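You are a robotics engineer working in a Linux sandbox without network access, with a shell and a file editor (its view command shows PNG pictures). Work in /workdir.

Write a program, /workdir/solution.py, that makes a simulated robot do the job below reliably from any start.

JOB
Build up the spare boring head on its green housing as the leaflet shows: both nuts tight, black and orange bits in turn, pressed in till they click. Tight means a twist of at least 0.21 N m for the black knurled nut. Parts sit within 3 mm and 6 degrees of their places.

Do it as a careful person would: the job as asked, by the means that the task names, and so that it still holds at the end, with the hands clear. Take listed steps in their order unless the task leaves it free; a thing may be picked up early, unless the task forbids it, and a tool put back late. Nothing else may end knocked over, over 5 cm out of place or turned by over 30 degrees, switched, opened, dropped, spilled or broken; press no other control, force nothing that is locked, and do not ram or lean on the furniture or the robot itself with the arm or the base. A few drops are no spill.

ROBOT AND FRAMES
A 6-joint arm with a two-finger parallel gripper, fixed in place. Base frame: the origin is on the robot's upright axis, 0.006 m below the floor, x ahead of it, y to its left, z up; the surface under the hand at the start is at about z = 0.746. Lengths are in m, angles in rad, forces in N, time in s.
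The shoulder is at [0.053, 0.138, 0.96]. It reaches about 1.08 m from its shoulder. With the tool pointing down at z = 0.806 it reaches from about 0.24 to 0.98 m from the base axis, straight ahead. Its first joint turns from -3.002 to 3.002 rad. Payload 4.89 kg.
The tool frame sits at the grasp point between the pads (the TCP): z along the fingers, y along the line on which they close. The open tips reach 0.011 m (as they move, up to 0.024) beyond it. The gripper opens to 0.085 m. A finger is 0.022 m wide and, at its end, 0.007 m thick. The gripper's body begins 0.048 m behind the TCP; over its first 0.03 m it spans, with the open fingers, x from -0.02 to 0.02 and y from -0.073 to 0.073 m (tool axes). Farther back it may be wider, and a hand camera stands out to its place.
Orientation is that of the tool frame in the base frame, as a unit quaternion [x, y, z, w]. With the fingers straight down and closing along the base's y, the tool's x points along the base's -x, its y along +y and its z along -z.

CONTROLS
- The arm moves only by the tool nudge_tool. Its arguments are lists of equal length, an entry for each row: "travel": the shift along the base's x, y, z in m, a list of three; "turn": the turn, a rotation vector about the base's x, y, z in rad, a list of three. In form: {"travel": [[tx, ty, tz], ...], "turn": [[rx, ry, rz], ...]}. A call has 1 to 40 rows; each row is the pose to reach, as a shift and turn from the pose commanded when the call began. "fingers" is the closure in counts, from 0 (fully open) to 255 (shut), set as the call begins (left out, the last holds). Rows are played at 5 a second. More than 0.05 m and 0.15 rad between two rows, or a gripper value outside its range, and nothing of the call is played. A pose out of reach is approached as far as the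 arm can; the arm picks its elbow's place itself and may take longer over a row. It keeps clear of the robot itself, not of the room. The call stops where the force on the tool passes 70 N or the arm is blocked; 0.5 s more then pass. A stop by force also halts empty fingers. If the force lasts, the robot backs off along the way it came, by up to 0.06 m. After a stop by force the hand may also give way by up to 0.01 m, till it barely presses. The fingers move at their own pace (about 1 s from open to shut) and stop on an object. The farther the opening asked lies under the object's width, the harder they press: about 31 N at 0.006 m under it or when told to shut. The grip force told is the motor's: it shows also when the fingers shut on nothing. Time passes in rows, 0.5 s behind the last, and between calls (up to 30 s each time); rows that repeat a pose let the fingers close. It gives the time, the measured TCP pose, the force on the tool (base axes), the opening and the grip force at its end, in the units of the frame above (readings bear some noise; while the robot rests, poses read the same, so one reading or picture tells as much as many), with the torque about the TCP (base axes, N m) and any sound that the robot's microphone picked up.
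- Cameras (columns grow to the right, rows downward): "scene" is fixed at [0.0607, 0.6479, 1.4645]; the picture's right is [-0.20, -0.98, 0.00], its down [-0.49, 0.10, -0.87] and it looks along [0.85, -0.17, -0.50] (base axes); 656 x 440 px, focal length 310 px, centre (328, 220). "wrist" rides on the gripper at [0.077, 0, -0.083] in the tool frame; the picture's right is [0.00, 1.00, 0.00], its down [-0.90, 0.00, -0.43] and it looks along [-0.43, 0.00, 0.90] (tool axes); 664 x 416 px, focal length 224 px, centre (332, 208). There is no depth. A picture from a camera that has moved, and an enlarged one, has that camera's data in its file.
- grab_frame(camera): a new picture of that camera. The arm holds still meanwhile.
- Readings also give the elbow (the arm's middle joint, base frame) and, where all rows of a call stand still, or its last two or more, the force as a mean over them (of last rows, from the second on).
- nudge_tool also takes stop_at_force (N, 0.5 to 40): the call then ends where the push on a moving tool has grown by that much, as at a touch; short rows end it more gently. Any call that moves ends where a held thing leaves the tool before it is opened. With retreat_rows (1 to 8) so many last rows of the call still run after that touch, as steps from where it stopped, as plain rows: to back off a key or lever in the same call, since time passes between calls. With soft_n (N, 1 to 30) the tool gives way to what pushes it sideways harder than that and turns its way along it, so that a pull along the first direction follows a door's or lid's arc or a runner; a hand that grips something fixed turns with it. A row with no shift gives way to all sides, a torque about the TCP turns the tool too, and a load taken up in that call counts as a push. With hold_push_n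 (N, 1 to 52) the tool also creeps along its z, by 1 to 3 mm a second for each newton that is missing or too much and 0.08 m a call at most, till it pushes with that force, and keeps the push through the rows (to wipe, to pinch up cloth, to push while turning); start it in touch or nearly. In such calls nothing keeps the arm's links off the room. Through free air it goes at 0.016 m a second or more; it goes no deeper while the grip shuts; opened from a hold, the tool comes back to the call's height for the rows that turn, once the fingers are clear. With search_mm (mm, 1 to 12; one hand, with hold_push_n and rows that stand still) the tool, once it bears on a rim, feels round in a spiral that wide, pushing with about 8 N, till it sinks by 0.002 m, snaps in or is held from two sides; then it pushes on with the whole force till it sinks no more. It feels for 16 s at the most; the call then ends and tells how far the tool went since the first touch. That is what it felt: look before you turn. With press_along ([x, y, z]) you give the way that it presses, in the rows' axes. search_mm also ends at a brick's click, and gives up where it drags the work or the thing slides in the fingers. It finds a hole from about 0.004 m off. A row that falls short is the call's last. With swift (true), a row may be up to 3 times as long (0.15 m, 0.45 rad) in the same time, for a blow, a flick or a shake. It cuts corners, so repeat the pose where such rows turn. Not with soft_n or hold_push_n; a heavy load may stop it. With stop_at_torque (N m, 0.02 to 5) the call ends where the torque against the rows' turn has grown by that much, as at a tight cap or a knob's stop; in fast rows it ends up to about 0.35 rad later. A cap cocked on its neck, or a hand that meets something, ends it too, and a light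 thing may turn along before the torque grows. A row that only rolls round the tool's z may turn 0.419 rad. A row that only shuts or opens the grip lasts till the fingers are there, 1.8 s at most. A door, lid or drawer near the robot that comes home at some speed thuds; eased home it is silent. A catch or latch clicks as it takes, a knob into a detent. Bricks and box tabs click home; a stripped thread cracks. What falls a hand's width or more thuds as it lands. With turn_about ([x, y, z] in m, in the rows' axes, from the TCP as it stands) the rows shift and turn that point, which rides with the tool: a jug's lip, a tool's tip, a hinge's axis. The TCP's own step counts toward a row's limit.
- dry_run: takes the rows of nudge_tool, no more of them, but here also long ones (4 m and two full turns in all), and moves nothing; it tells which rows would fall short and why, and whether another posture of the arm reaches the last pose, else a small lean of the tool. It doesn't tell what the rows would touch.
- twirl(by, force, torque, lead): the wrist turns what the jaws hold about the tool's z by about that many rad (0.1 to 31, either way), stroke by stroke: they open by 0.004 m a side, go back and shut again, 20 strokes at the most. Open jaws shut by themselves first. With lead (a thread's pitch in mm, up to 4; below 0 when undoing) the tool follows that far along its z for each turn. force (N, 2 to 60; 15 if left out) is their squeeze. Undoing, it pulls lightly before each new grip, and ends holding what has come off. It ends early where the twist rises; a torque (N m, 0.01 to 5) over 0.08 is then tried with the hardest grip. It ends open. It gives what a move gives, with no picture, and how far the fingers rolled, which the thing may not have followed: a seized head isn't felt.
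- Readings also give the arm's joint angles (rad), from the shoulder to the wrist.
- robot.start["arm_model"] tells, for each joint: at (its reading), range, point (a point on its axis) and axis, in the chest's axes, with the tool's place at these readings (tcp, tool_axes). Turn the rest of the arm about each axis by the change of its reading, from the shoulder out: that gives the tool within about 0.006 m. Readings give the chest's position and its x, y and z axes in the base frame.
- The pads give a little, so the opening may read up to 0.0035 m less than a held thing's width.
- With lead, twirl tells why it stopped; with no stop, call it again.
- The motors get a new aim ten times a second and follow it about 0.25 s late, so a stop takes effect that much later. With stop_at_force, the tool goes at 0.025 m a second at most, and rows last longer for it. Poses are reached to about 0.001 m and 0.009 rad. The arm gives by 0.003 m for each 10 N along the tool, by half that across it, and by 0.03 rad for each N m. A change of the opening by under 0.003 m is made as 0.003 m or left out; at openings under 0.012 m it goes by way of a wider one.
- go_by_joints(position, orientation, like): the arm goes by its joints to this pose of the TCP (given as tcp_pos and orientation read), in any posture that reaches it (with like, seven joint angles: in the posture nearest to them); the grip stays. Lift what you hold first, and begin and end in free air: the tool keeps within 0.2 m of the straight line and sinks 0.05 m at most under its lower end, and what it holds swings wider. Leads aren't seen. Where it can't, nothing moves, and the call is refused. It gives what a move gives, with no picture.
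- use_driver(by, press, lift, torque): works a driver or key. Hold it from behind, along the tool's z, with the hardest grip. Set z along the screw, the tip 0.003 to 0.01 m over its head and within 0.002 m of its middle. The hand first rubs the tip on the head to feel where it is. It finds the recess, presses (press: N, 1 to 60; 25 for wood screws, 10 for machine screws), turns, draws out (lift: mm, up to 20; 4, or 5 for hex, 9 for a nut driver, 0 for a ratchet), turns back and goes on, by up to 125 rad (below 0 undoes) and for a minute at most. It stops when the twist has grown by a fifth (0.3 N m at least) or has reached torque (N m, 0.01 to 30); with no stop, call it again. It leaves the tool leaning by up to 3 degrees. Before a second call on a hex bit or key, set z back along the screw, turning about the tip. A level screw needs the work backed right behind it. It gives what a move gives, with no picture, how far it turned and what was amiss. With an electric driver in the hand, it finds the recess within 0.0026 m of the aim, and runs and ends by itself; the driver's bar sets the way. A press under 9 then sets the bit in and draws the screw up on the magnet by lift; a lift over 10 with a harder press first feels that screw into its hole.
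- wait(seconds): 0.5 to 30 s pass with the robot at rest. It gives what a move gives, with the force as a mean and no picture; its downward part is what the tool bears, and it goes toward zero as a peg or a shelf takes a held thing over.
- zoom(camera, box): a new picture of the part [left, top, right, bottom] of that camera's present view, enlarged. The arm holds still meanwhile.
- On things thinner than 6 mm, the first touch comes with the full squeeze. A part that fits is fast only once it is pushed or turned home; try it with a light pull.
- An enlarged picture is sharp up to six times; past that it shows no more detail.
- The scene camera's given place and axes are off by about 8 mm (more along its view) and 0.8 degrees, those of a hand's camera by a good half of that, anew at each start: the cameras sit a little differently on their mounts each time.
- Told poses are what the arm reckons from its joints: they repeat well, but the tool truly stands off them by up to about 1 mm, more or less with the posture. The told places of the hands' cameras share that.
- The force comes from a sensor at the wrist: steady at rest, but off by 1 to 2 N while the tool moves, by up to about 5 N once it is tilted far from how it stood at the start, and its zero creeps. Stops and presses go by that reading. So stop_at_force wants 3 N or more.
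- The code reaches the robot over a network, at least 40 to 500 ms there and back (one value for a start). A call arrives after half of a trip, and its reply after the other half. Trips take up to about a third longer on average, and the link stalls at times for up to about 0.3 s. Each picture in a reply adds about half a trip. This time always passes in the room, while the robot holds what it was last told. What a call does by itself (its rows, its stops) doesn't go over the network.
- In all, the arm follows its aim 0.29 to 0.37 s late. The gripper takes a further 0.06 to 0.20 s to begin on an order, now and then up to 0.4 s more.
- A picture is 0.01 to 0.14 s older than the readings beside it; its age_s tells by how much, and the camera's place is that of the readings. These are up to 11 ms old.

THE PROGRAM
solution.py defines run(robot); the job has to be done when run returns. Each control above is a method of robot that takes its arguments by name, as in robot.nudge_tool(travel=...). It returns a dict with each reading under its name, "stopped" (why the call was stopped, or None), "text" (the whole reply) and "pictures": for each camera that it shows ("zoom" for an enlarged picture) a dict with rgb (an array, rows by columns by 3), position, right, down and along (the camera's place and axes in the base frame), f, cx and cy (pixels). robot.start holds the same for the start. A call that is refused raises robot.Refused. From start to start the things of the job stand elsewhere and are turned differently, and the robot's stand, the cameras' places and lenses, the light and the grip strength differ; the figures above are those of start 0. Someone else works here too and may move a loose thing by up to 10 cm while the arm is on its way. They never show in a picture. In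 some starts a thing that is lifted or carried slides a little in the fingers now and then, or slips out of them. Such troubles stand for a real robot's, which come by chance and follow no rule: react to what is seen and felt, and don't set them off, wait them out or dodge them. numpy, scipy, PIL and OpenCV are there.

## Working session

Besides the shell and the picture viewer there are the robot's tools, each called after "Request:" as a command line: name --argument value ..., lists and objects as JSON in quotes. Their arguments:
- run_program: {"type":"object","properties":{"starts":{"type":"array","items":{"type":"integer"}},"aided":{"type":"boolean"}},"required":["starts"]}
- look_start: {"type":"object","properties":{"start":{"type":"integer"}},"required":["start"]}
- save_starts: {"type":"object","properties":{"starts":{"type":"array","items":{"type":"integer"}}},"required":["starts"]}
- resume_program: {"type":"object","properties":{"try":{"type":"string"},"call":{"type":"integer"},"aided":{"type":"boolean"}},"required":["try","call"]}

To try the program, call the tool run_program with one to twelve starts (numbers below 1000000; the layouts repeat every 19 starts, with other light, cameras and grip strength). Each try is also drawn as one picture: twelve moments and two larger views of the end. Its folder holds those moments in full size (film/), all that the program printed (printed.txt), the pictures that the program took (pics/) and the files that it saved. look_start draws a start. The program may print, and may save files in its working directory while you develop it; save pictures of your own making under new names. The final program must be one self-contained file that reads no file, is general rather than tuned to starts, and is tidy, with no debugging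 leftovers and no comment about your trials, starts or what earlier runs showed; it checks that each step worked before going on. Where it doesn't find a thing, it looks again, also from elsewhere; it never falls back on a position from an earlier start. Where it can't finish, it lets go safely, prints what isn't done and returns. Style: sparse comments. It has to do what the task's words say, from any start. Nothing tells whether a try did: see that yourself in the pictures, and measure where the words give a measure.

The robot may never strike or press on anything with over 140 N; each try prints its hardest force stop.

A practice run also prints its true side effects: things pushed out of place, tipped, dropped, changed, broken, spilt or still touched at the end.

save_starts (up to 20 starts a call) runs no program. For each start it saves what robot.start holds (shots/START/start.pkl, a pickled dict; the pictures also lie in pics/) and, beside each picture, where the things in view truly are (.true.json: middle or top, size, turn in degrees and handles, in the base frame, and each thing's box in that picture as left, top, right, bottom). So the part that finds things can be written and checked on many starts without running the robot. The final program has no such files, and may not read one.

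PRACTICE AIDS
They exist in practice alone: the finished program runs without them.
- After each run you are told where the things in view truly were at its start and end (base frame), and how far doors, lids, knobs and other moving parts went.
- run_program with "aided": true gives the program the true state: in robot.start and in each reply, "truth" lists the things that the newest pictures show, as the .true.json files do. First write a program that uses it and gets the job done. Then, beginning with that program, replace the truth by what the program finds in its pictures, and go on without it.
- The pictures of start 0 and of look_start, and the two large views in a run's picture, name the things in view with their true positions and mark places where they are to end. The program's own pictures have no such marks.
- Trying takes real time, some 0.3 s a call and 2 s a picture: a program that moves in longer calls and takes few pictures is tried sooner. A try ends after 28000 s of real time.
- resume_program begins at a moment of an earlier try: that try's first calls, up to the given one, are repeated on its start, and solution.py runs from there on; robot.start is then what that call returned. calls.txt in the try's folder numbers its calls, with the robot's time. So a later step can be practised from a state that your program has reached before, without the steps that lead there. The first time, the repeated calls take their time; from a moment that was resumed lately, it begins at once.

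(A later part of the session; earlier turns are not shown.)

```bash
cd /workdir && ls && wc -l src/* && cat src/70_job.py
```

```text
a.png
b.png
dev
mont.py
pics
runs
shots
solution.py
src
start0
truth.py
   57 src/10_head.py
  123 src/20_geom.py
  141 src/25_shapes.py
  185 src/30_view.py
   69 src/35_fit.py
  147 src/40_arm.py
  172 src/45_world.py
  382 src/50_hand.py
  172 src/60_eyes.py
  275 src/70_job.py
 1723 total

@dataclass(eq=False)
class Seat:
    """The place of a part's foot, how far over it the part first meets something, and where the fingers stop."""
    shape: object
    foot: np.ndarray
    entry: float
    short: float = 0.0
    slack: float = 0.0025
    part: Part = None
    done: bool = False

    def is_filled(self):
        if not self.part:
            return False
        errors = self.part.pose.apply(self.shape.cloud) - self.shape.cloud - self.foot
        return abs(errors).max() < 0.0028 and errors[:, 2].max() < self.slack


class Job:
    def __init__(self, robot):
        self.arm, self.world = Arm(robot), World()
        self.hand = Hand(self.arm, self.world)
        self.eyes = Eyes(self.arm, self.world, self.hand)
        self.steps = [
            [Seat(SPINDLE, at_height(bore, 0.020), 0.018) for bore in BORES[::-1]],
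            [Seat(COVER, UP * 0.052, 0.038, 0.002)],
            [Seat(NUT, at_height(stud, 0.062), 0.012, 0.007) for stud in STUDS],
            [Seat(BUSH, at_height(bore, 0.053), 0.037, 0.007, 0.0012) for bore in BORES],
            [Seat((BLACK_BIT, ORANGE_BIT)[k % 2], at_height(bore, 0.072), 0.018, 0.007) for k, bore in enumerate(BORES)]]

    def build(self):
        self.eyes.locate_fixture()
        self.eyes.calibrate()
        views = self.eyes.survey(SURVEY)
        self.world.find_leaflet(views)
        self.eyes.search(views)
        for seats in self.steps:
            self.fill(seats)

    def fill(self, seats):
        upset = False
        for _ in range(20):
            try:
                if upset:
                    self.recover(seats)
                upset = False
                for seat in seats:
                    if not self.supply(seat):
                        self.review(seats)
                        self.seek(seat)
                    if not seat.done:
                        self.install(seat)
                if self.review(seats):
                    return
            except Mishap as mishap:
                print(f"Trying again: {mishap}.")
                upset = True
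        raise GiveUp("too many attempts went wrong")

    def recover(self, seats):
        place = self.arm.pose.p
        self.let_go()
        if any(flat_distance(place, seat.foot) < 0.08 for seat in seats):
            self.review(seats)
        if any(map(self.eyes.missing, STOCK)):
            self.eyes.search_near(place)

    def let_go(self):
        """Empties the hand without dropping anything, and lifts it clear."""
        arm, hand = self.arm, self.hand
        if hand.load and arm.width > 0.003:
            hand.load.width = arm.width
            hand.park()
        arm.set_fingers(min(max(arm.width, 0.02) + 0.008, FULLY_OPEN))
        hand.load = None
        hand.rise(0.1)

    def review(self, seats):
        """Looks whether the parts sit in their seats; True if all are done."""
        for seat, pose in zip(seats, self.eyes.heights(seats)):
            if seat.part in self.world.parts:
                self.world.parts.remove(seat.part)
            seat.part = Part(seat.shape, pose, fitted=True) if pose and self.eyes.missing(seat.shape) else None
            if seat.part:
                self.world.parts.append(seat.part)
            seat.done = seat.is_filled() and (seat.done or seat.shape in (SPINDLE, COVER, BUSH))
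        return all(seat.done for seat in seats)

    def install(self, seat):
        hand = self.hand
        self.arm.heard.clear()
        if seat.shape in (SPINDLE, COVER) or not seat.part:
            self.fetch(seat)
            if not hand.insert(seat.foot[2], seat.shape.loose):
                raise Mishap(f"the {seat.shape.name} didn't go in")
        if seat.shape is NUT:
            self.tighten(seat)
        elif seat.shape in (BLACK_BIT, ORANGE_BIT):
            self.press_home(seat)
        elif hand.load:
            self.leave(seat)
        else:
            self.ease_home(seat)
        seat.part.pose, seat.done = Pose(seat.foot), True
        hand.rise(seat.foot[2] + seat.shape.height + 0.01)

    def leave(self, seat):
        seat.part = self.hand.release()
        seat.part.fitted = True

    def fetch(self, seat):
        """Brings a part to its seat, setting it down and taking it anew until the grip suits."""
        part, seat.part = max(self.supply(seat), key=self.ease), None
        for _ in range(7):
            self.pick(part)
            place = Pose(seat.foot + UP * seat.short)
            if self.hand.load.lean < seat.shape.lean + 0.03 and self.hand.bring([place], seat.entry - seat.short):
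                return
            part = self.hand.park()
        raise Mishap(f"the {seat.shape.name} couldn't be gripped in a useful way")

    def supply(self, seat):
        """The known parts that could fill the seat."""
        if seat.part:
            return [seat.part]
        return [part for part in self.world.parts if part.shape is seat.shape and not part.fitted]

    def seek(self, seat):
        for offset in ((0, 0), (0.05, 0.04), (-0.06, -0.04)):
            if not self.supply(seat):
                self.eyes.search(self.eyes.survey(np.add(SURVEY, offset)))
        if not self.supply(seat):
            raise GiveUp(f"one {seat.shape.name} is missing")

    def ease(self, part):
        """How readily a part can be taken; below zero if not at all. What lies on the housing comes first."""
        for grasp, opening in self.hand.grasps(part):
            room = min(self.hand.clearance([grasp], opening, [part]) / MM, 9)
            on_housing = box_distance(part.middle[:2], *BLOCKS[0, :, :2]) < 0
            return room + part.pose.tilt + 20 * on_housing + 1 - flat_distance(part.middle, self.arm.shoulder)
        return -1

    def pick(self, part, may_clear=True):
        if part.guessed and not part.stands:
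            self.eyes.refind(part)
        unmoved = False
        for _ in range(5):
            if part.stands:
                part.square_up()
            grasp, before = self.approach(part, self.hand.grasps(part)), part.pose
            if not grasp and not (may_clear and self.make_room(part)):
                break
            seen = grasp and (self.eyes.confirm(part) or unmoved and before)
            if not seen:
                self.eyes.refind(part)
                unmoved = np.linalg.norm(part.pose.p - before.p) < 0.003
                continue
            part.pose = seen
            if np.linalg.norm(seen.p - before.p) < 0.0025:
                return self.hand.take(part, seen @ before.inverse() @ grasp)
        self.world.parts.remove(part)
        raise Mishap(f"the hand can't get at the {part.shape.name}")

    def approach(self, part, grasps):
        """Brings the open fingers over the part; gives the grasp that lies below them, or None."""
        floor = max(part.pose.apply(part.shape.cloud)[:, 2].max() + 0.02, TRAVEL_FLOOR)
        for grasp, self.hand.opening in islice(grasps, 20):
            self.arm.set_fingers(self.hand.opening)
            if self.hand.travel(self.hand.raised(grasp, floor), grasp):
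                return grasp
        return None

    def make_room(self, part):
        """Moves a neighbour of a hemmed-in part away; False if there is none to move."""
        gaps = [(other.shape.distance(other.pose.local(part.pose.apply(part.shape.cloud))).min(), other)
                for other in self.world.parts if other is not part and not other.fitted and other.shape is not COVER]
        for gap, other in sorted(gaps, key=first):
            if gap < 0.05 and self.ease(other) > 0:
                self.hand.crowded.append(part.middle)
                self.pick(other, may_clear=False)
                self.hand.park()
                return True
        return False

    def straddle(self, seat, tips, opening, askew=0.0):
        """Brings the empty fingers down either side of a part that stands in its seat."""
        arm, hand = self.arm, self.hand
        poses = Poses.of(Pose(at_height(seat.foot, tips + tip_length(opening)), tool(yaw + askew)) for yaw in (0, np.pi))
        arm.set_fingers(opening)
        for goal, _ in hand.ranked(np.zeros(2), poses, seat.shape.width, without=[seat.part]):
            if hand.travel(goal.shifted(UP * 0.045)):
                return hand.follow(arm.path(arm.pose, goal, 0.01), stop_at_force=8)
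        raise GiveUp(f"the hand can't get at the {seat.shape.name}")

    def tighten(self, seat):
        arm, hand = self.arm, self.hand
        lowest = seat.foot[2] + 0.008
        if hand.load:
            seat.part, hand.load = Part(NUT, hand.load.pose, fitted=True), None
            self.world.parts.append(seat.part)
        else:
            self.straddle(seat, lowest + 0.002, 0.04)
        for turn in (6, 20, 20, 20, 20, 20):
            arm.take(arm.robot.twirl(by=turn, lead=1.5, torque=NUT_TWIST), adopt=True)
            stopped = arm.reply["stopped"]
            arm.go(Pose(at_height(seat.foot, lowest + 0.002 + tip_length(NUT.width)), tool(lean_and_yaw(arm.pose.R)[1])))
            if stopped and self.bears_twist():
                return
        raise Mishap("the nut didn't come tight")

    def bears_twist(self):
        """Grips the nut hard and turns it little by little; True once the wrist feels the twist that makes it tight."""
        arm = self.arm
        arm.turn(max(arm.posture(arm.pose)[1] - 2, 0), hold=2)
        zero = arm.twist
        arm.set_fingers(0)
        for _ in range(25):
            lacking = NUT_TWIST - (arm.twist - zero)
            if lacking < 0.02:
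                break
            arm.turn(-0.002 - 0.022 * lacking)
        arm.set_fingers(0.038)
        return lacking < 0.05

    def ease_home(self, seat):
        """A bush that binds in the cover is lifted, turned a little, put in again and pressed down by its flange."""
        arm, level = self.arm, seat.foot[2]
        height = max(seat.part.pose.p[2] - level, 0)
        self.straddle(seat, level + height + 0.0115, 0.038, askew=-0.39)
        arm.set_fingers(0)
        arm.shift(UP * max(0.012 - height, 0.002))
        arm.turn(0.78)
        arm.shift(UP * (level + 0.008 + tip_length(BUSH.width) - arm.pose.p[2]), step=0.003, stop_at_force=10)
        arm.set_fingers(0.037)
        self.hand.rise(level + 0.034)
        arm.set_fingers(0.021)
        arm.shift(UP * (level + 0.012 + tip_length(0.021) - arm.pose.p[2]), step=0.003, stop_at_force=20)
        seat.slack = min(seat.slack + 0.0005, Seat.slack)

    def press_home(self, seat):
        """Presses a bit in till it clicks: by its collar first, then with the fingertips on its shoulder."""
        arm, hand = self.arm, self.hand
        if hand.load:
            hand.lower(seat.foot[2], force=18)
            self.leave(seat)
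        for force in (30, 40, 50):
            if any(sound in heard for heard in arm.heard for sound in ("snap", "click")):
                return
            self.straddle(seat, seat.foot[2] + 0.046, 0.02)
            arm.set_fingers(0)
            arm.play([arm.pose] * 12, hold_push_n=force)
            arm.set_fingers(0.02)
        if arm.measured.p[2] - tip_length(0.006) > seat.foot[2] + 0.038:
            raise Mishap("the bit didn't click in")

    def withdraw(self):
        self.let_go()
        self.hand.rise(0.18)
        self.hand.travel(Pose(np.array([0, -0.1, 0.28]), tool(np.pi / 2)))


def run(robot):
    job = Job(robot)
    try:
        job.build()
    except (GiveUp, Mishap, robot.Refused) as reason:
        print(f"Stopping: {reason}.")
    try:
        job.withdraw()
    except (GiveUp, Mishap, robot.Refused) as reason:
        print(f"The hand couldn't be cleared: {reason}.")
    left = Counter(seat.shape.name for seats in job.steps for seat in seats if not seat.done)
    print("Not fitted: " + ", ".join(f"{count} x {name}" for name, count in left.items()) if left
          else "The boring head is built up.")
```

```bash
cd /workdir && cat src/50_hand.py && cat dev/lg.sh
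```

```text
def crowding(clearance):
    return np.where(clearance < 0.001, np.inf, 1.5 * np.maximum(1 - clearance / 0.0075, 0) ** 2)


def next_rest(shape, lean):
    """The best way in which a part held at this lean can be set down: 0 upright, 1 lying, 2 upside down."""
    return np.argmax(abs(lean - shape.rests) < MOST_SLANT + 0.05)


@lru_cache(maxsize=None)
def round_holds(shape):
    """Ways to hold a turned part across its gripped cylinder, in the part's frame, and the pads' lines of contact."""
    line = np.arange(*shape.grip[1:], MM)[:, None] * UP
    tip = tip_length(shape.width)
    shut_hand = hand_cloud(round(shape.width / MM) + 3)
    holds = []
    for lean in span(np.pi, np.pi / 24)[1:]:
        corner = 0.011 * (abs(np.cos(lean)) + abs(np.sin(lean)))
        usual = np.interp(abs(lean), (1.0, 2.1), (shape.tips + corner, shape.grip[2] - 0.002 - corner))
        R, detour = tool(0, lean), abs(lean) > shape.lean
        rest = detour * next_rest(shape, abs(lean) + 0.05)
        askew = (abs(lean) - shape.rests[rest]) ** 2
        effort = 1.2 * rest + 0.2 * (lean != 0) + 0.25 * askew + detour * (0.6 + 0.35 * askew)
        for deeper, outward in product((0, 0.003, 0.006, -0.004, -0.008), np.arange(0, 0.01, 0.0015) if lean else [0]):
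            hand = Pose(UP * (usual - deeper) + EX * np.sign(lean) * outward + R[:, 2] * (0.011 - tip), R)
            x, _, z = hand.local(line).T
            contact = hand.local(line)[(abs(x) < 0.011) & (z < tip) & (z > tip - 0.037)]
            if len(contact) >= 5 and shape.distance(hand.apply(shut_hand)).min() > 0.001:
                cost = effort + 15 * abs(deeper) + 5 * outward + 2 / min(len(contact), 16)
                holds += [(cost, rest, spin(yaw) @ hand.p, spin(yaw) @ R, np.linspace(contact[0], contact[-1], 5))
                          for yaw in span(np.pi, np.pi / 18)[1:]]
    return [np.array(column) for column in zip(*holds)]


def round_grasps(shape, pose, worst_rest=2):
    """The costs of taking a turned part as it lies, in rising order, and the hand poses for it."""
    part, tip = pose.unrolled(), tip_length(shape.width)
    costs, rests, ps, Rs, contacts = round_holds(shape)
    ps, Rs = part.apply(ps), part.R @ Rs
    gx, gy, gz = -Rs[:, 2].T
    slant = np.arccos(np.clip(gz, -1, 1))
    x, _, z = contacts.T
    depth = np.minimum((tip - z) / np.maximum(gz, 1e-6), (0.011 - x * np.sign(gx)) / (abs(gx) + 1e-6)).max(0)
    costs = costs + 0.5 * slant ** 2 + 2 * gy ** 2 + 1.5 * np.clip(1 - depth / 0.01, 0, 1) ** 2
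    lowest = ps[:, 2] - tip * gz - 0.011 * abs(gx) - (shape.width / 2 + 0.01) * abs(gy)
    usable = np.flatnonzero((slant < MOST_SLANT) & (lowest > 0.0005) & (rests <= worst_rest))
    usable = usable[np.argsort(costs[usable])]
    return costs[usable], Poses(ps[usable], Rs[usable])


def cover_grasps(pose):
    ways = grid(span(0.04, 0.01), (0.0025, 0.0045), (0, np.pi)).reshape(-1, 3)
    return abs(ways) @ (15, 50, 0), Poses.of(pose @ Pose(EX * along + UP * (tips + tip_length(COVER.width)), tool(yaw))
                                             for along, tips, yaw in ways)


def hole_grasps(pose):
    """Costs and hand poses for taking the cover with the fingertips' corners in two of its holes."""
    costs, poses = [], []
    for side, slant in product((-1, 1), (-1.02, -0.78, -0.55, 0.55, 0.78, 1.02)):
        R, corner = tool(0, slant), (-0.011 * np.sign(slant), 0, tip_length(COVER.long_grip))
        dipped = Pose(UP * 0.002 + EX * 0.008 / np.tan(2 * slant) - R @ corner, R)
        poses.append(pose @ Pose(np.zeros(3), spin(side * np.pi / 2)) @ dipped)
        costs.append(abs(np.cos(2 * slant)))
    return np.array(costs), Poses.of(poses)


def end_grasps(shape, pose):
    """Costs and hand poses for taking a lying part by its two ends."""
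    ends = pose.apply(shape.ends)
    middle = at_height(ends.mean(0), ends[:, 2].min())
    costs, poses = [], []
    for near, far, depth, slant, side in product(*[span(0.0105, 0.0035)] * 2, (0.005, 0.002), span(0.6, 0.3), (-1, 1)):
        R = tool(pose.heading + side * np.pi / 2 + np.clip((far - near) / shape.height, -0.2, 0.2), slant)
        poses.append(Pose(middle, R) @ Pose(EX * (near + far) / 2 + UP * (depth - tip_length(shape.height))))
        costs.append(6000 * (near ** 2 + far ** 2) - 80 * depth + 0.6 * abs(slant))
    return np.array(costs), Poses.of(poses)


class Load:
    """A held part, and how its edges looked from the wrist when it was gripped."""

    def __init__(self, arm, part):
        self.arm, self.shape = arm, part.shape
        grip, length = arm.measured.inverse() @ part.pose, self.shape.long_grip
        if abs(grip.R[1, self.shape.long_axis]) > 0.8:
            self.grip = grip if self.shape is COVER else arm.measured.inverse() @ part.pose.unrolled()
            self.width = arm.width if arm.width > length - 0.005 else length
        else:
            R = rot(EY * np.arctan2(grip.R[0, 2], grip.R[2, 2]))
            held = UP * self.shape.grip[1:].mean()
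            self.grip, self.width = Pose(grip.apply(held) * (1, 0, 1) - R @ held, R), self.shape.width
        self.check()
        self.target = self.grip.apply(self.shape.middle)
        self.first_down = -arm.measured.R[2]
        self.marks, self.edges = self.find_marks()

    def find_marks(self):
        view, pose = self.view(), self.pose
        edges = view.edges(1.4)
        rows, columns = np.nonzero((np.linalg.norm(edges, axis=2) * view.free > 0.6)[::2, ::2])
        rays = view.rays(2.0 * np.c_[columns, rows]) @ pose.R
        points = pose.local(view.eye) + 0 * rays
        for _ in range(25):
            gaps = self.shape.distance(points) - 0.0007
            points += rays * gaps[:, None]
        hits = np.flatnonzero(gaps < 0.0002)
        hits = hits[::1 + len(hits) // 1000]
        return points[hits], edges[2 * rows[hits], 2 * columns[hits]]

    @property
    def pose(self):
        return self.arm.measured @ self.grip

    @property
    def lean(self):
        return np.pi - self.grip.tilt

    def view(self):
        return self.arm.close_up(self.arm.measured.apply(self.target), min(self.shape.size + 0.014, 0.075))

    def check(self):
        self.arm.play([self.arm.pose] * 2)
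        if not max(self.width - 0.0045, 0.002) < self.arm.width < self.width + 0.0025:
            raise Mishap(f"the {self.shape.name} isn't properly in the fingers")

    def likeness(self):
        """How well the marks match a new picture if the part has sunk and swung between the pads: (score, grip)."""
        view, hand = self.view(), self.arm.measured
        pads = UP * (tip_length(self.width) - 0.008)
        sinks = np.concatenate([(span(0.012, 0.0003) + 0.009)[:, None] * down for down in (self.first_down, -hand.R[2])])

        def best(grip, shifts):
            points = hand.apply(grip.apply(self.marks) + shifts[:, None])
            scores = (view.sample(view.edges(1.4), points) * self.edges).sum((1, 2)) / ((self.edges ** 2).sum() + 1)
            return scores.max(), grip.shifted(shifts[scores.argmax()])

        moved = []
        for step in range(-15, 16):
            R = rot(EY * step * 0.0007 / self.shape.size)
            score, grip = best(Pose(pads - R @ pads, R) @ self.grip, sinks)
            moved.append((score - 0.015 * abs(step), grip))
        return best(self.grip, span(0.0006, 0.0003)[:, None] * UP), max(moved, key=first)

    def has_slid(self):
        self.check()
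        (still, _), (moved, grip) = self.likeness()
        slid = moved > max(still + 0.1, 0.2)
        if slid:
            self.grip = grip
        return slid


class Hand:
    """Carries parts about without touching anything else."""

    def __init__(self, arm, world):
        self.arm, self.world = arm, world
        self.load = self.opening = None
        self.failed_grasps, self.crowded = [], []

    def cloud(self, opening=None):
        points = hand_cloud(round((opening or self.arm.width) / MM))
        if self.load and not opening:
            return np.concatenate([points, self.load.grip.apply(self.load.shape.cloud)])
        return points

    def room(self, points, without=()):
        return np.minimum(self.world.distance(points, without), 6 * (points[..., 2] - 0.001))

    def clearance(self, poses, opening=None, without=()):
        """With an opening given, only the bare hand counts."""
        poses = Poses.of(poses)
        wrist = self.arm.posture(poses)[2]
        return min(self.room(poses.apply(self.cloud(opening)), without).min(),
                   min(self.world.distance(wrist, limit=0.1).min(), wrist[..., 2].min()) - WRIST_RADIUS)

    def raised(self, pose, floor):
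        return pose.shifted(UP * max(floor - pose.apply(self.cloud())[:, 2].min(), 0))

    def route(self, goal, detour):
        """The legs of the lowest clear way up, across and down to the goal, or None."""
        arm = self.arm
        for floor in (TRAVEL_FLOOR, 0.092, 0.108, 0.13, 0.165, 0.21, 0.28):
            stops = [arm.pose, self.raised(arm.pose, floor), self.raised(goal, floor), goal]
            across = arm.path(*stops[1:3], step=0.015)
            if detour:
                halfway = across[len(across) // 2]
                stops.insert(2, halfway.shifted(detour * unit(at_height(halfway.p - arm.shoulder, 0))))
                across = arm.path(*stops[1:3], step=0.015) + arm.path(*stops[2:4], step=0.015)
            if all(self.clearance(across[k:k + 4]) > (0.015 if self.load else 0.008) for k in range(0, len(across), 4)):
                return [arm.path(a, b, 0.03 if self.load else 0.045) for a, b in zip(stops, stops[1:])
                        if not (np.allclose(a.p, b.p) and np.allclose(a.R, b.R))]
        return None

    def travel(self, goal, onward=None):
        """Goes to the goal; False, with no move, if there is no clear way there and on to the onward pose."""
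        for detour in (0, -0.12, 0.12):
            legs = self.route(goal, detour)
            if legs is not None and self.arm.can_follow(sum(legs, []) + self.arm.path(goal, onward or goal)):
                for leg in legs:
                    self.follow(leg)
                return True
        return False

    def follow(self, poses, **options):
        if not self.arm.play(poses, **options):
            if self.load:
                self.load.check()
            raise Mishap("the arm was stopped on its way")

    def rise(self, floor=TRAVEL_FLOOR):
        self.arm.go(self.raised(self.arm.pose, floor), step=0.03)

    def settle(self, goal, point):
        """Comes down to the goal, taking out the sideways error at a point that rides with the tool.

        The shoulder moves in coarse steps, so the wrist makes the corrections.
        """
        aim = goal
        for k in range(4):
            self.follow(self.arm.path(self.arm.pose, aim.shifted(UP * 0.0015 * (3 - k)), 0.01))
            error = at_height(goal.apply(point) - self.arm.measured.apply(point), 0) / (k + 1)
            lever = aim.R @ (point + WRIST_LENGTH * UP)
            R = rot(swing(unit(lever), unit(lever + error))) @ aim.R
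            aim = Pose(aim.apply(point) + error - R @ point, R)

    def ranked(self, costs, poses, width, without=()):
        """Of the hand poses, distinct ones that are clear and in reach, the best first: (pose, opening)."""
        arm = self.arm
        fine, roll, _ = arm.posture(poses)
        fine &= arm.posture(Poses(poses.p + UP * 0.085, poses.R))[0]
        if not fine.any():
            return
        costs = costs + 0.01 * abs(roll - arm.posture(arm.pose)[1]) + 0.03 * np.maximum(abs(roll) - 1.7, 0)
        costs += 0.7 * sum(poses.resemble(grasp) for grasp in self.failed_grasps)
        costs, poses = costs[fine] + [[0], [0.15]], poses.some(fine)
        openings = width + 0.012, width + 0.006
        estimates = costs + [crowding(self.room(poses.apply(fingertips(opening)), without).min(1)) for opening in openings]
        checked = np.zeros(costs.shape, bool)
        while estimates.min() < np.inf and checked.sum() < 4000:
            k = np.unravel_index(estimates.argmin(), costs.shape)
            pose, opening = Pose(*poses.some(k[1])), openings[k[0]]
            way_in = [pose.shifted(UP * z) for z in (0.01, 0.018, 0.029, 0.045)]
            if not checked[k]:
                checked[k], estimates[k] = True, costs[k] + crowding(self.clearance([pose], opening, without))
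                estimates[~checked] += 0.0003
            elif self.clearance(way_in, opening) < 0.001:
                estimates[k] = np.inf
            else:
                yield pose, opening
                estimates[:, poses.resemble(pose)] = np.inf

    def grasps(self, part):
        shape, pose = part.shape, part.pose
        yield from self.ranked(*(cover_grasps(pose) if shape is COVER else round_grasps(shape, pose)), shape.width, [part])
        if abs(pose.R[2, shape.long_axis]) < 0.5:
            yield from self.ranked(*(hole_grasps(pose) if shape is COVER else end_grasps(shape, pose)), shape.long_grip, [part])

    def puts(self, places):
        """Hand poses that put the load at one of the places, turned any way about the upright."""
        yaws = (0, np.pi) if self.load.shape is COVER else span(np.pi, np.pi / 12)[1:]
        poses = [Pose(place.p, spin(yaw) @ place.R) @ self.load.grip.inverse() for place in places for yaw in yaws]
        costs = 0.03 * (np.arange(len(poses)) // len(yaws))
        return self.ranked(costs, Poses.of(poses), self.load.width) if poses else []

    def take(self, part, grasp):
        arm = self.arm
        self.settle(Pose(at_height(grasp.p, arm.pose.p[2] - 0.008), grasp.R), np.zeros(3))
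        self.world.parts.remove(part)
        self.failed_grasps.append(grasp)
        self.follow(arm.path(arm.pose, arm.pose.shifted(UP * (grasp.p - arm.measured.p)), 0.01), stop_at_force=8)
        arm.set_fingers(0 if self.opening < 0.07 else 0.06)
        self.load = Load(arm, part)
        self.failed_grasps.pop()
        self.leave_edge()

    def leave_edge(self):
        """Near the bench's edge, lifts the load on a slant away from it."""
        arm, middle = self.arm, self.load.pose.apply(self.load.shape.middle)
        shifts = np.concatenate([ring(16) * length for length in (0.03, 0.055, 0.08)])
        gains = np.minimum(edge_distance(middle + shifts), 0.11) - edge_distance(middle)
        useful = np.argsort(-gains, kind="stable")[:np.sum(gains > 0.02)]
        for shift, lift in product(shifts[useful], (0.012, 0.035)):
            low = arm.pose.shifted(UP * lift)
            high = self.raised(low.shifted(shift), TRAVEL_FLOOR)
            if self.clearance(arm.path(low, high, 0.008)) > 0.01 and arm.can_follow([low, high]):
                self.follow(arm.path(arm.pose, low, 0.03))
                return self.follow(arm.path(low, high, 0.03))

    def bring(self, places, entry, accept=lambda pose: True):
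        """Carries the load to just over where it first meets one of the places; False if there is no way."""
        for _ in range(4):
            puts = (put for put in self.puts(places) if accept(put[0] @ self.load.grip))
            for goal, self.opening in islice(puts, 20):
                if self.travel(goal.shifted(UP * (entry + 0.02)), goal):
                    break
            else:
                return False
            if not self.load.has_slid():
                self.settle(goal.shifted(UP * (entry + 0.006)), self.load.grip.p)
                return True
        return False

    def lower(self, level, force=6):
        """Goes straight down till the load bears; gives its height over the level."""
        self.arm.shift(UP * (level - 0.001 - force / 2000 - self.load.pose.p[2]), step=0.004, stop_at_force=force)
        self.load.check()
        return self.load.pose.p[2] - level

    def insert(self, level, short=0.0025):
        """Lowers the load into its place, feeling round for the way in where it sticks."""
        arm = self.arm
        for width in (0, 2, 5):
            if width:
                arm.play([arm.pose] * 2, hold_push_n=8, search_mm=width, press_along=[0, 0, -1])
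                arm.shift(UP * 0.001)
            if self.lower(level) > short:
                self.load.has_slid()
            if self.load.pose.p[2] - level < short:
                return True
        return False

    def release(self):
        """Lets go of the load where it is."""
        part = Part(self.load.shape, self.load.pose, guessed=True)
        self.arm.set_fingers(self.opening)
        self.load = None
        self.world.parts.append(part)
        return part

    def roomiest(self, spots, height):
        room = np.minimum(self.world.distance(spots + UP * height, limit=0.1), 0.6 * edge_distance(spots))
        cost = (-8 * room + 0.5 * flat_distance(spots, self.arm.pose.p)
                + 5 * np.clip(abs(flat_distance(spots, self.arm.shoulder) - 0.62) - 0.16, 0, None)
                + sum(flat_distance(spots, place) < 0.25 for place in self.crowded))
        return spots[np.argsort(cost)[:25]]

    def lay_down(self, rest, improving):
        """Sets the load on the bench; if improving, only where the next grasp can bring it nearer to upright."""
        shape = self.load.shape
        R = min((rot(EY * shape.rests[rest]) @ spin(turn) for turn in (0, np.pi)),
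                key=lambda R: (R @ self.load.grip.R.T)[2, 2])
        level = -(self.load.grip.local(self.cloud()) @ R[2]).min()

        def suits(pose):
            body = pose.apply(shape.cloud)
            if self.world.distance(body).min() < 0.012 or edge_distance(body).min() < 0.05:
                return False
            if not improving:
                return True
            grasps = map(Pose, *round_grasps(shape, pose.shifted(-UP * 0.005), rest - 1)[1].some(slice(4)))
            return any(self.arm.posture(grasp)[0] and self.arm.posture(grasp.shifted(UP * 0.1))[0]
                       and self.clearance([grasp.shifted(UP * 0.003)], shape.width + 0.012) > 0.012 for grasp in grasps)

        places = [Pose(at_height(spot, level + 0.005), R) for spot in self.roomiest(BENCH_SPOTS, 0.008)]
        while self.bring(places, 0, suits):
            if self.lower(level - 0.003, force=4) < 0.015:
                return True
            places = [place for place in places if flat_distance(place.p, self.load.pose.p) > 0.08]
        return False

    def park(self):
        """Sets the load down so that it can be taken better: as near to upright as the hand can slant."""
        shape = self.load.shape
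        if shape is COVER:
            down = self.bring([Pose(RAILS)], 0.004) and self.lower(RAILS[2]) < 0.02 or self.lay_down(0, False)
        else:
            rest = next_rest(shape, self.load.lean)
            if shape in (NUT, BUSH):
                down = rest == 0 and self.lay_down(0, False)
            else:
                holes = self.roomiest(RACK_FEET[self.world.distance(RACK_FEET + UP * 0.04) > 0.0165], 0.09)
                down = rest == 0 and self.bring(list(map(Pose, holes)), 0.018) and self.insert(RACK_FEET[0, 2], 0.008)
            down = down or any(self.lay_down(k, improving) for k in range(max(rest, 1), 3) for improving in (True, False))
        if not down:
            raise GiveUp(f"there is no place to set the {shape.name} down")
        part = self.release()
        self.rise()
        return part
#!/bin/bash
# usage: lg.sh RUN FROM TO [grep -v pattern]
sed 's/np.float64//g; s/  */ /g; s/\[ /[/g; s/ ax \[0. 0. 1.\]//; s/ slant 0//; s/; the commanded pose.*//' /workdir/runs/$1/dbg.txt | awk -v a=$2 -v b=$3 '{n=substr($1,2)+0; if(n>=a&&n<=b)print}' | grep -Ev "${4:-zzzz}" | cut -c1-210
```

```bash
cd /workdir && ls runs/025_start8 && cat runs/025_start8/printed.txt | head -40 && wc -l runs/025_start8/dbg.txt && bash dev/lg.sh 025_start8 0 330 | head -170
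```

```text
calls.txt
dbg.txt
events.pkl
film
film.png
pics
printed.txt
solution.py
Trying again: the spindle isn't properly in the fingers.
Trying again: the spindle isn't properly in the fingers.
Trying again: the spindle didn't go in.
Trying again: the spindle didn't go in.
Trying again: the spindle didn't go in.
Trying again: the spindle didn't go in.
Trying again: the spindle didn't go in.
Trying again: the spindle didn't go in.
Trying again: the spindle didn't go in.
Trying again: the spindle didn't go in.
Trying again: the spindle didn't go in.
Trying again: the spindle didn't go in.
Trying again: the spindle didn't go in.
Trying again: the spindle didn't go in.
Trying again: the spindle didn't go in.
Trying again: the spindle didn't go in.
Trying again: the spindle didn't go in.
Trying again: the spindle didn't go in.
Trying again: the spindle didn't go in.
Trying again: the spindle didn't go in.
Stopping: too many attempts went wrong.
Not fitted: 2 x spindle, 1 x cover, 2 x nut, 5 x bush, 3 x black bit, 2 x orange bit
/workdir/runs/025_start8 calls 1777 time 2982.9 cpu 169
444 runs/025_start8/dbg.txt
[37 39s] calibrate [0.6415 0.1714 0.7386 -1.6611] [-0.796 2.2629 4.01 -4.7931 -2.2938 2.3638]
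[77 77s] take_stock missing {}
[77 77s] > pick spindle ([19.8 -66.4 0. ])
[82 93s] confirm ([20. -66.5 0. ]) [0.12 1.06]
[86 98s] settle ([20. -66.5 105.7] yaw 80) [0.1 -0. 0.4]
[91 105s] > leave_edge spindle [19.8 -66.4 0. ]
[91 105s] take 1.06 [20. -66.5 0. ] ([20. -66.5 69.3] yaw 80) clear 18.0 w 0.0156 grip [0.2 -0. 69. ] lean 0
[98 112s] likeness 0.64 0.64 696
[102 118s] settle ([64. 0.2 113. ] yaw 75) [-0. 0.5 0.1]
[104 122s] lower 6 left -0.2 [64.2 0.2 19.8] [0.1 0.2 -0. ]
[106 125s] > pick spindle ([-167.5 -174.6 0. ])
[111 131s] confirm ([-167.2 -174.7 0. ]) [1.06 1.03]
[115 136s] settle ([-167.2 -174.7 105.7] yaw 100) [0.1 -0.3 -0.3]
[120 143s] > leave_edge spindle [-167.2 -174.6 0. ]
[123 146s] take 1.03 [-167.2 -174.7 0. ] ([-167.2 -174.7 69.3] yaw 100) clear 18.0 w 0.0156 grip [0.2 0. 69.6] lean 0
[129 153s] likeness 0.56 0.56 686
[133 158s] settle ([32. 0. 113.6] yaw 30) [-0.5 -0.1 0. ]
[135 162s] lower 6 left 0.1 [31.5 -0.2 20.1] [-0.3 0.3 0.3]
[137 166s] > pick spindle ([-321.3 -75.3 0. ])
[142 172s] confirm ([-321.5 -75.4 0. ]) [1.03 1.08]
[146 177s] settle ([-321.5 -75.4 105.7] yaw 60) [0.3 0.4 -0.2]
[151 184s] > leave_edge spindle [-321.5 -75.5 -0. ]
[151 184s] take 1.08 [-321.5 -75.4 0. ] ([-321.5 -75.4 69.3] yaw 60) clear 18.0 w 0.0156 grip [0.4 -0. 69.2] lean 0
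[154 189s] DROPPING spindle ([-42.8 -10. 83.2] ax [0.001 -0. 1. ])
[157 194s] > recover MISHAP the spindle isn't properly in the fingers ([-42.4 -10.1 152.2] yaw 34) 0.0
[168 208s] heights [0.6 0.6 -0.1] [-0.1 0.1 0. ] None None None [0.94 0.95 0.16 0.09 0.14]
[180 219s] take_stock missing {'spindle': 1}
[192 256s] inspect spindle [-0.0427 -0.0027 0.0686] 1.09 ([-44.6 -13.3 37.9] ax [0.037 0.042 0.998]) {'spindle': 1}
[192 256s] > pick spindle ([-44.6 -13.3 37.9] ax [0.037 0.042 0.998])
[197 265s] confirm ([-41.9 -10.1 37.9]) [0.78 1.02]
[202 270s] confirm ([-42.2 -10.1 37.9]) [1.02 1.09]
[206 275s] settle ([-42.2 -10.1 143.7] yaw -160) [-0.2 0.2 0.3]
[211 282s] > leave_edge spindle [-42.3 -9.9 37.9]
[211 282s] take 1.09 [-42.2 -10.1 37.9] ([-42.2 -10.1 107.3] yaw -160) clear 18.0 w 0.015 grip [0.5 0. 69. ] lean 0
[213 284s] DROPPING spindle ([-42.4 -9.5 86.6] ax [0.001 -0.003 1. ])
[216 289s] > recover MISHAP the spindle isn't properly in the fingers ([-40. -10.6 156.1] yaw -160) 0.0
[227 306s] heights [0.6 0.7 0.2] [-0.1 0.2 0.2] None None None [0.99 0.9 0.13 0.13 0.14]
[239 317s] take_stock missing {'spindle': 1}
[251 354s] inspect spindle [-0.0427 -0.011 0.0686] 1.0 ([-29.6 -3.5 39.6] ax [-0.184 -0.095 0.978]) {'spindle': 1}
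[251 354s] > pick spindle ([-29.6 -3.5 39.6] ax [-0.184 -0.095 0.978])
[256 364s] confirm ([-29.6 -3.5 39.6] ax [-0.184 -0.095 0.978]) [0.94 0.82]
[260 368s] settle ([-42.3 -10. 147. ] yaw -153 slant 12) [0.2 0.2 -0.1]
[265 376s] > leave_edge spindle [-29.5 -3.6 39.6]
[265 376s] take 0.82 [-29.6 -3.5 39.6] ([-42.3 -10. 107.5] yaw -153 slant 12) clear 18.0 w 0.015 grip [0.1 -0. 69.7] lean 0
[272 383s] likeness 0.45 0.46 793
[276 388s] settle ([0.3 0.1 113.7] yaw -165) [-0.2 -0.6 -0.1]
[278 391s] lower 6 left 16.9 [-0. -0.5 36.9] [0.2 0.3 0.1]
[281 394s] likeness 0.53 0.53 793
[285 416s] lower 6 left 10.8 [-0.2 0.3 30.8] [0.1 0.2 -1.8]
[288 419s] likeness -0.13 0.13 793
[289 432s] STOPPED stopped in row 2: it sank and bears again, or is held from two sides
[292 435s] lower 6 left -3.9 [-5.7 2.8 16.1] [-0.2 -0.1 -1.4]
[294 438s] > pick spindle ([-290.7 -12.5 0. ])
[299 444s] confirm ([-290.7 -12.5 0. ]) [0.82 1.01]
[303 449s] settle ([-290.7 -12.5 105.7] yaw -140) [0. 0.3 0.1]
[308 456s] > leave_edge spindle [-290.8 -12.4 -0. ]
[308 456s] take 1.01 [-290.7 -12.5 0. ] ([-290.7 -12.5 69.3] yaw -140) clear 18.0 w 0.016 grip [0.2 0. 69.1] lean 0
[315 465s] likeness 0.62 0.62 752
[319 470s] settle ([-32.1 -0. 113.1] yaw -165) [0.4 1.2 8.1]
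[321 473s] lower 6 left 32.3 [-30.4 -0.3 52.3] [-0.2 0.2 -0.9]
[324 475s] likeness 0.40 0.40 752
[325 491s] STOPPED stopped in row 2: it sank and bears again, or is held from two sides
[328 495s] lower 6 left 15.4 [-29.8 1.6 35.4] [0.1 -0. 0.3]
```

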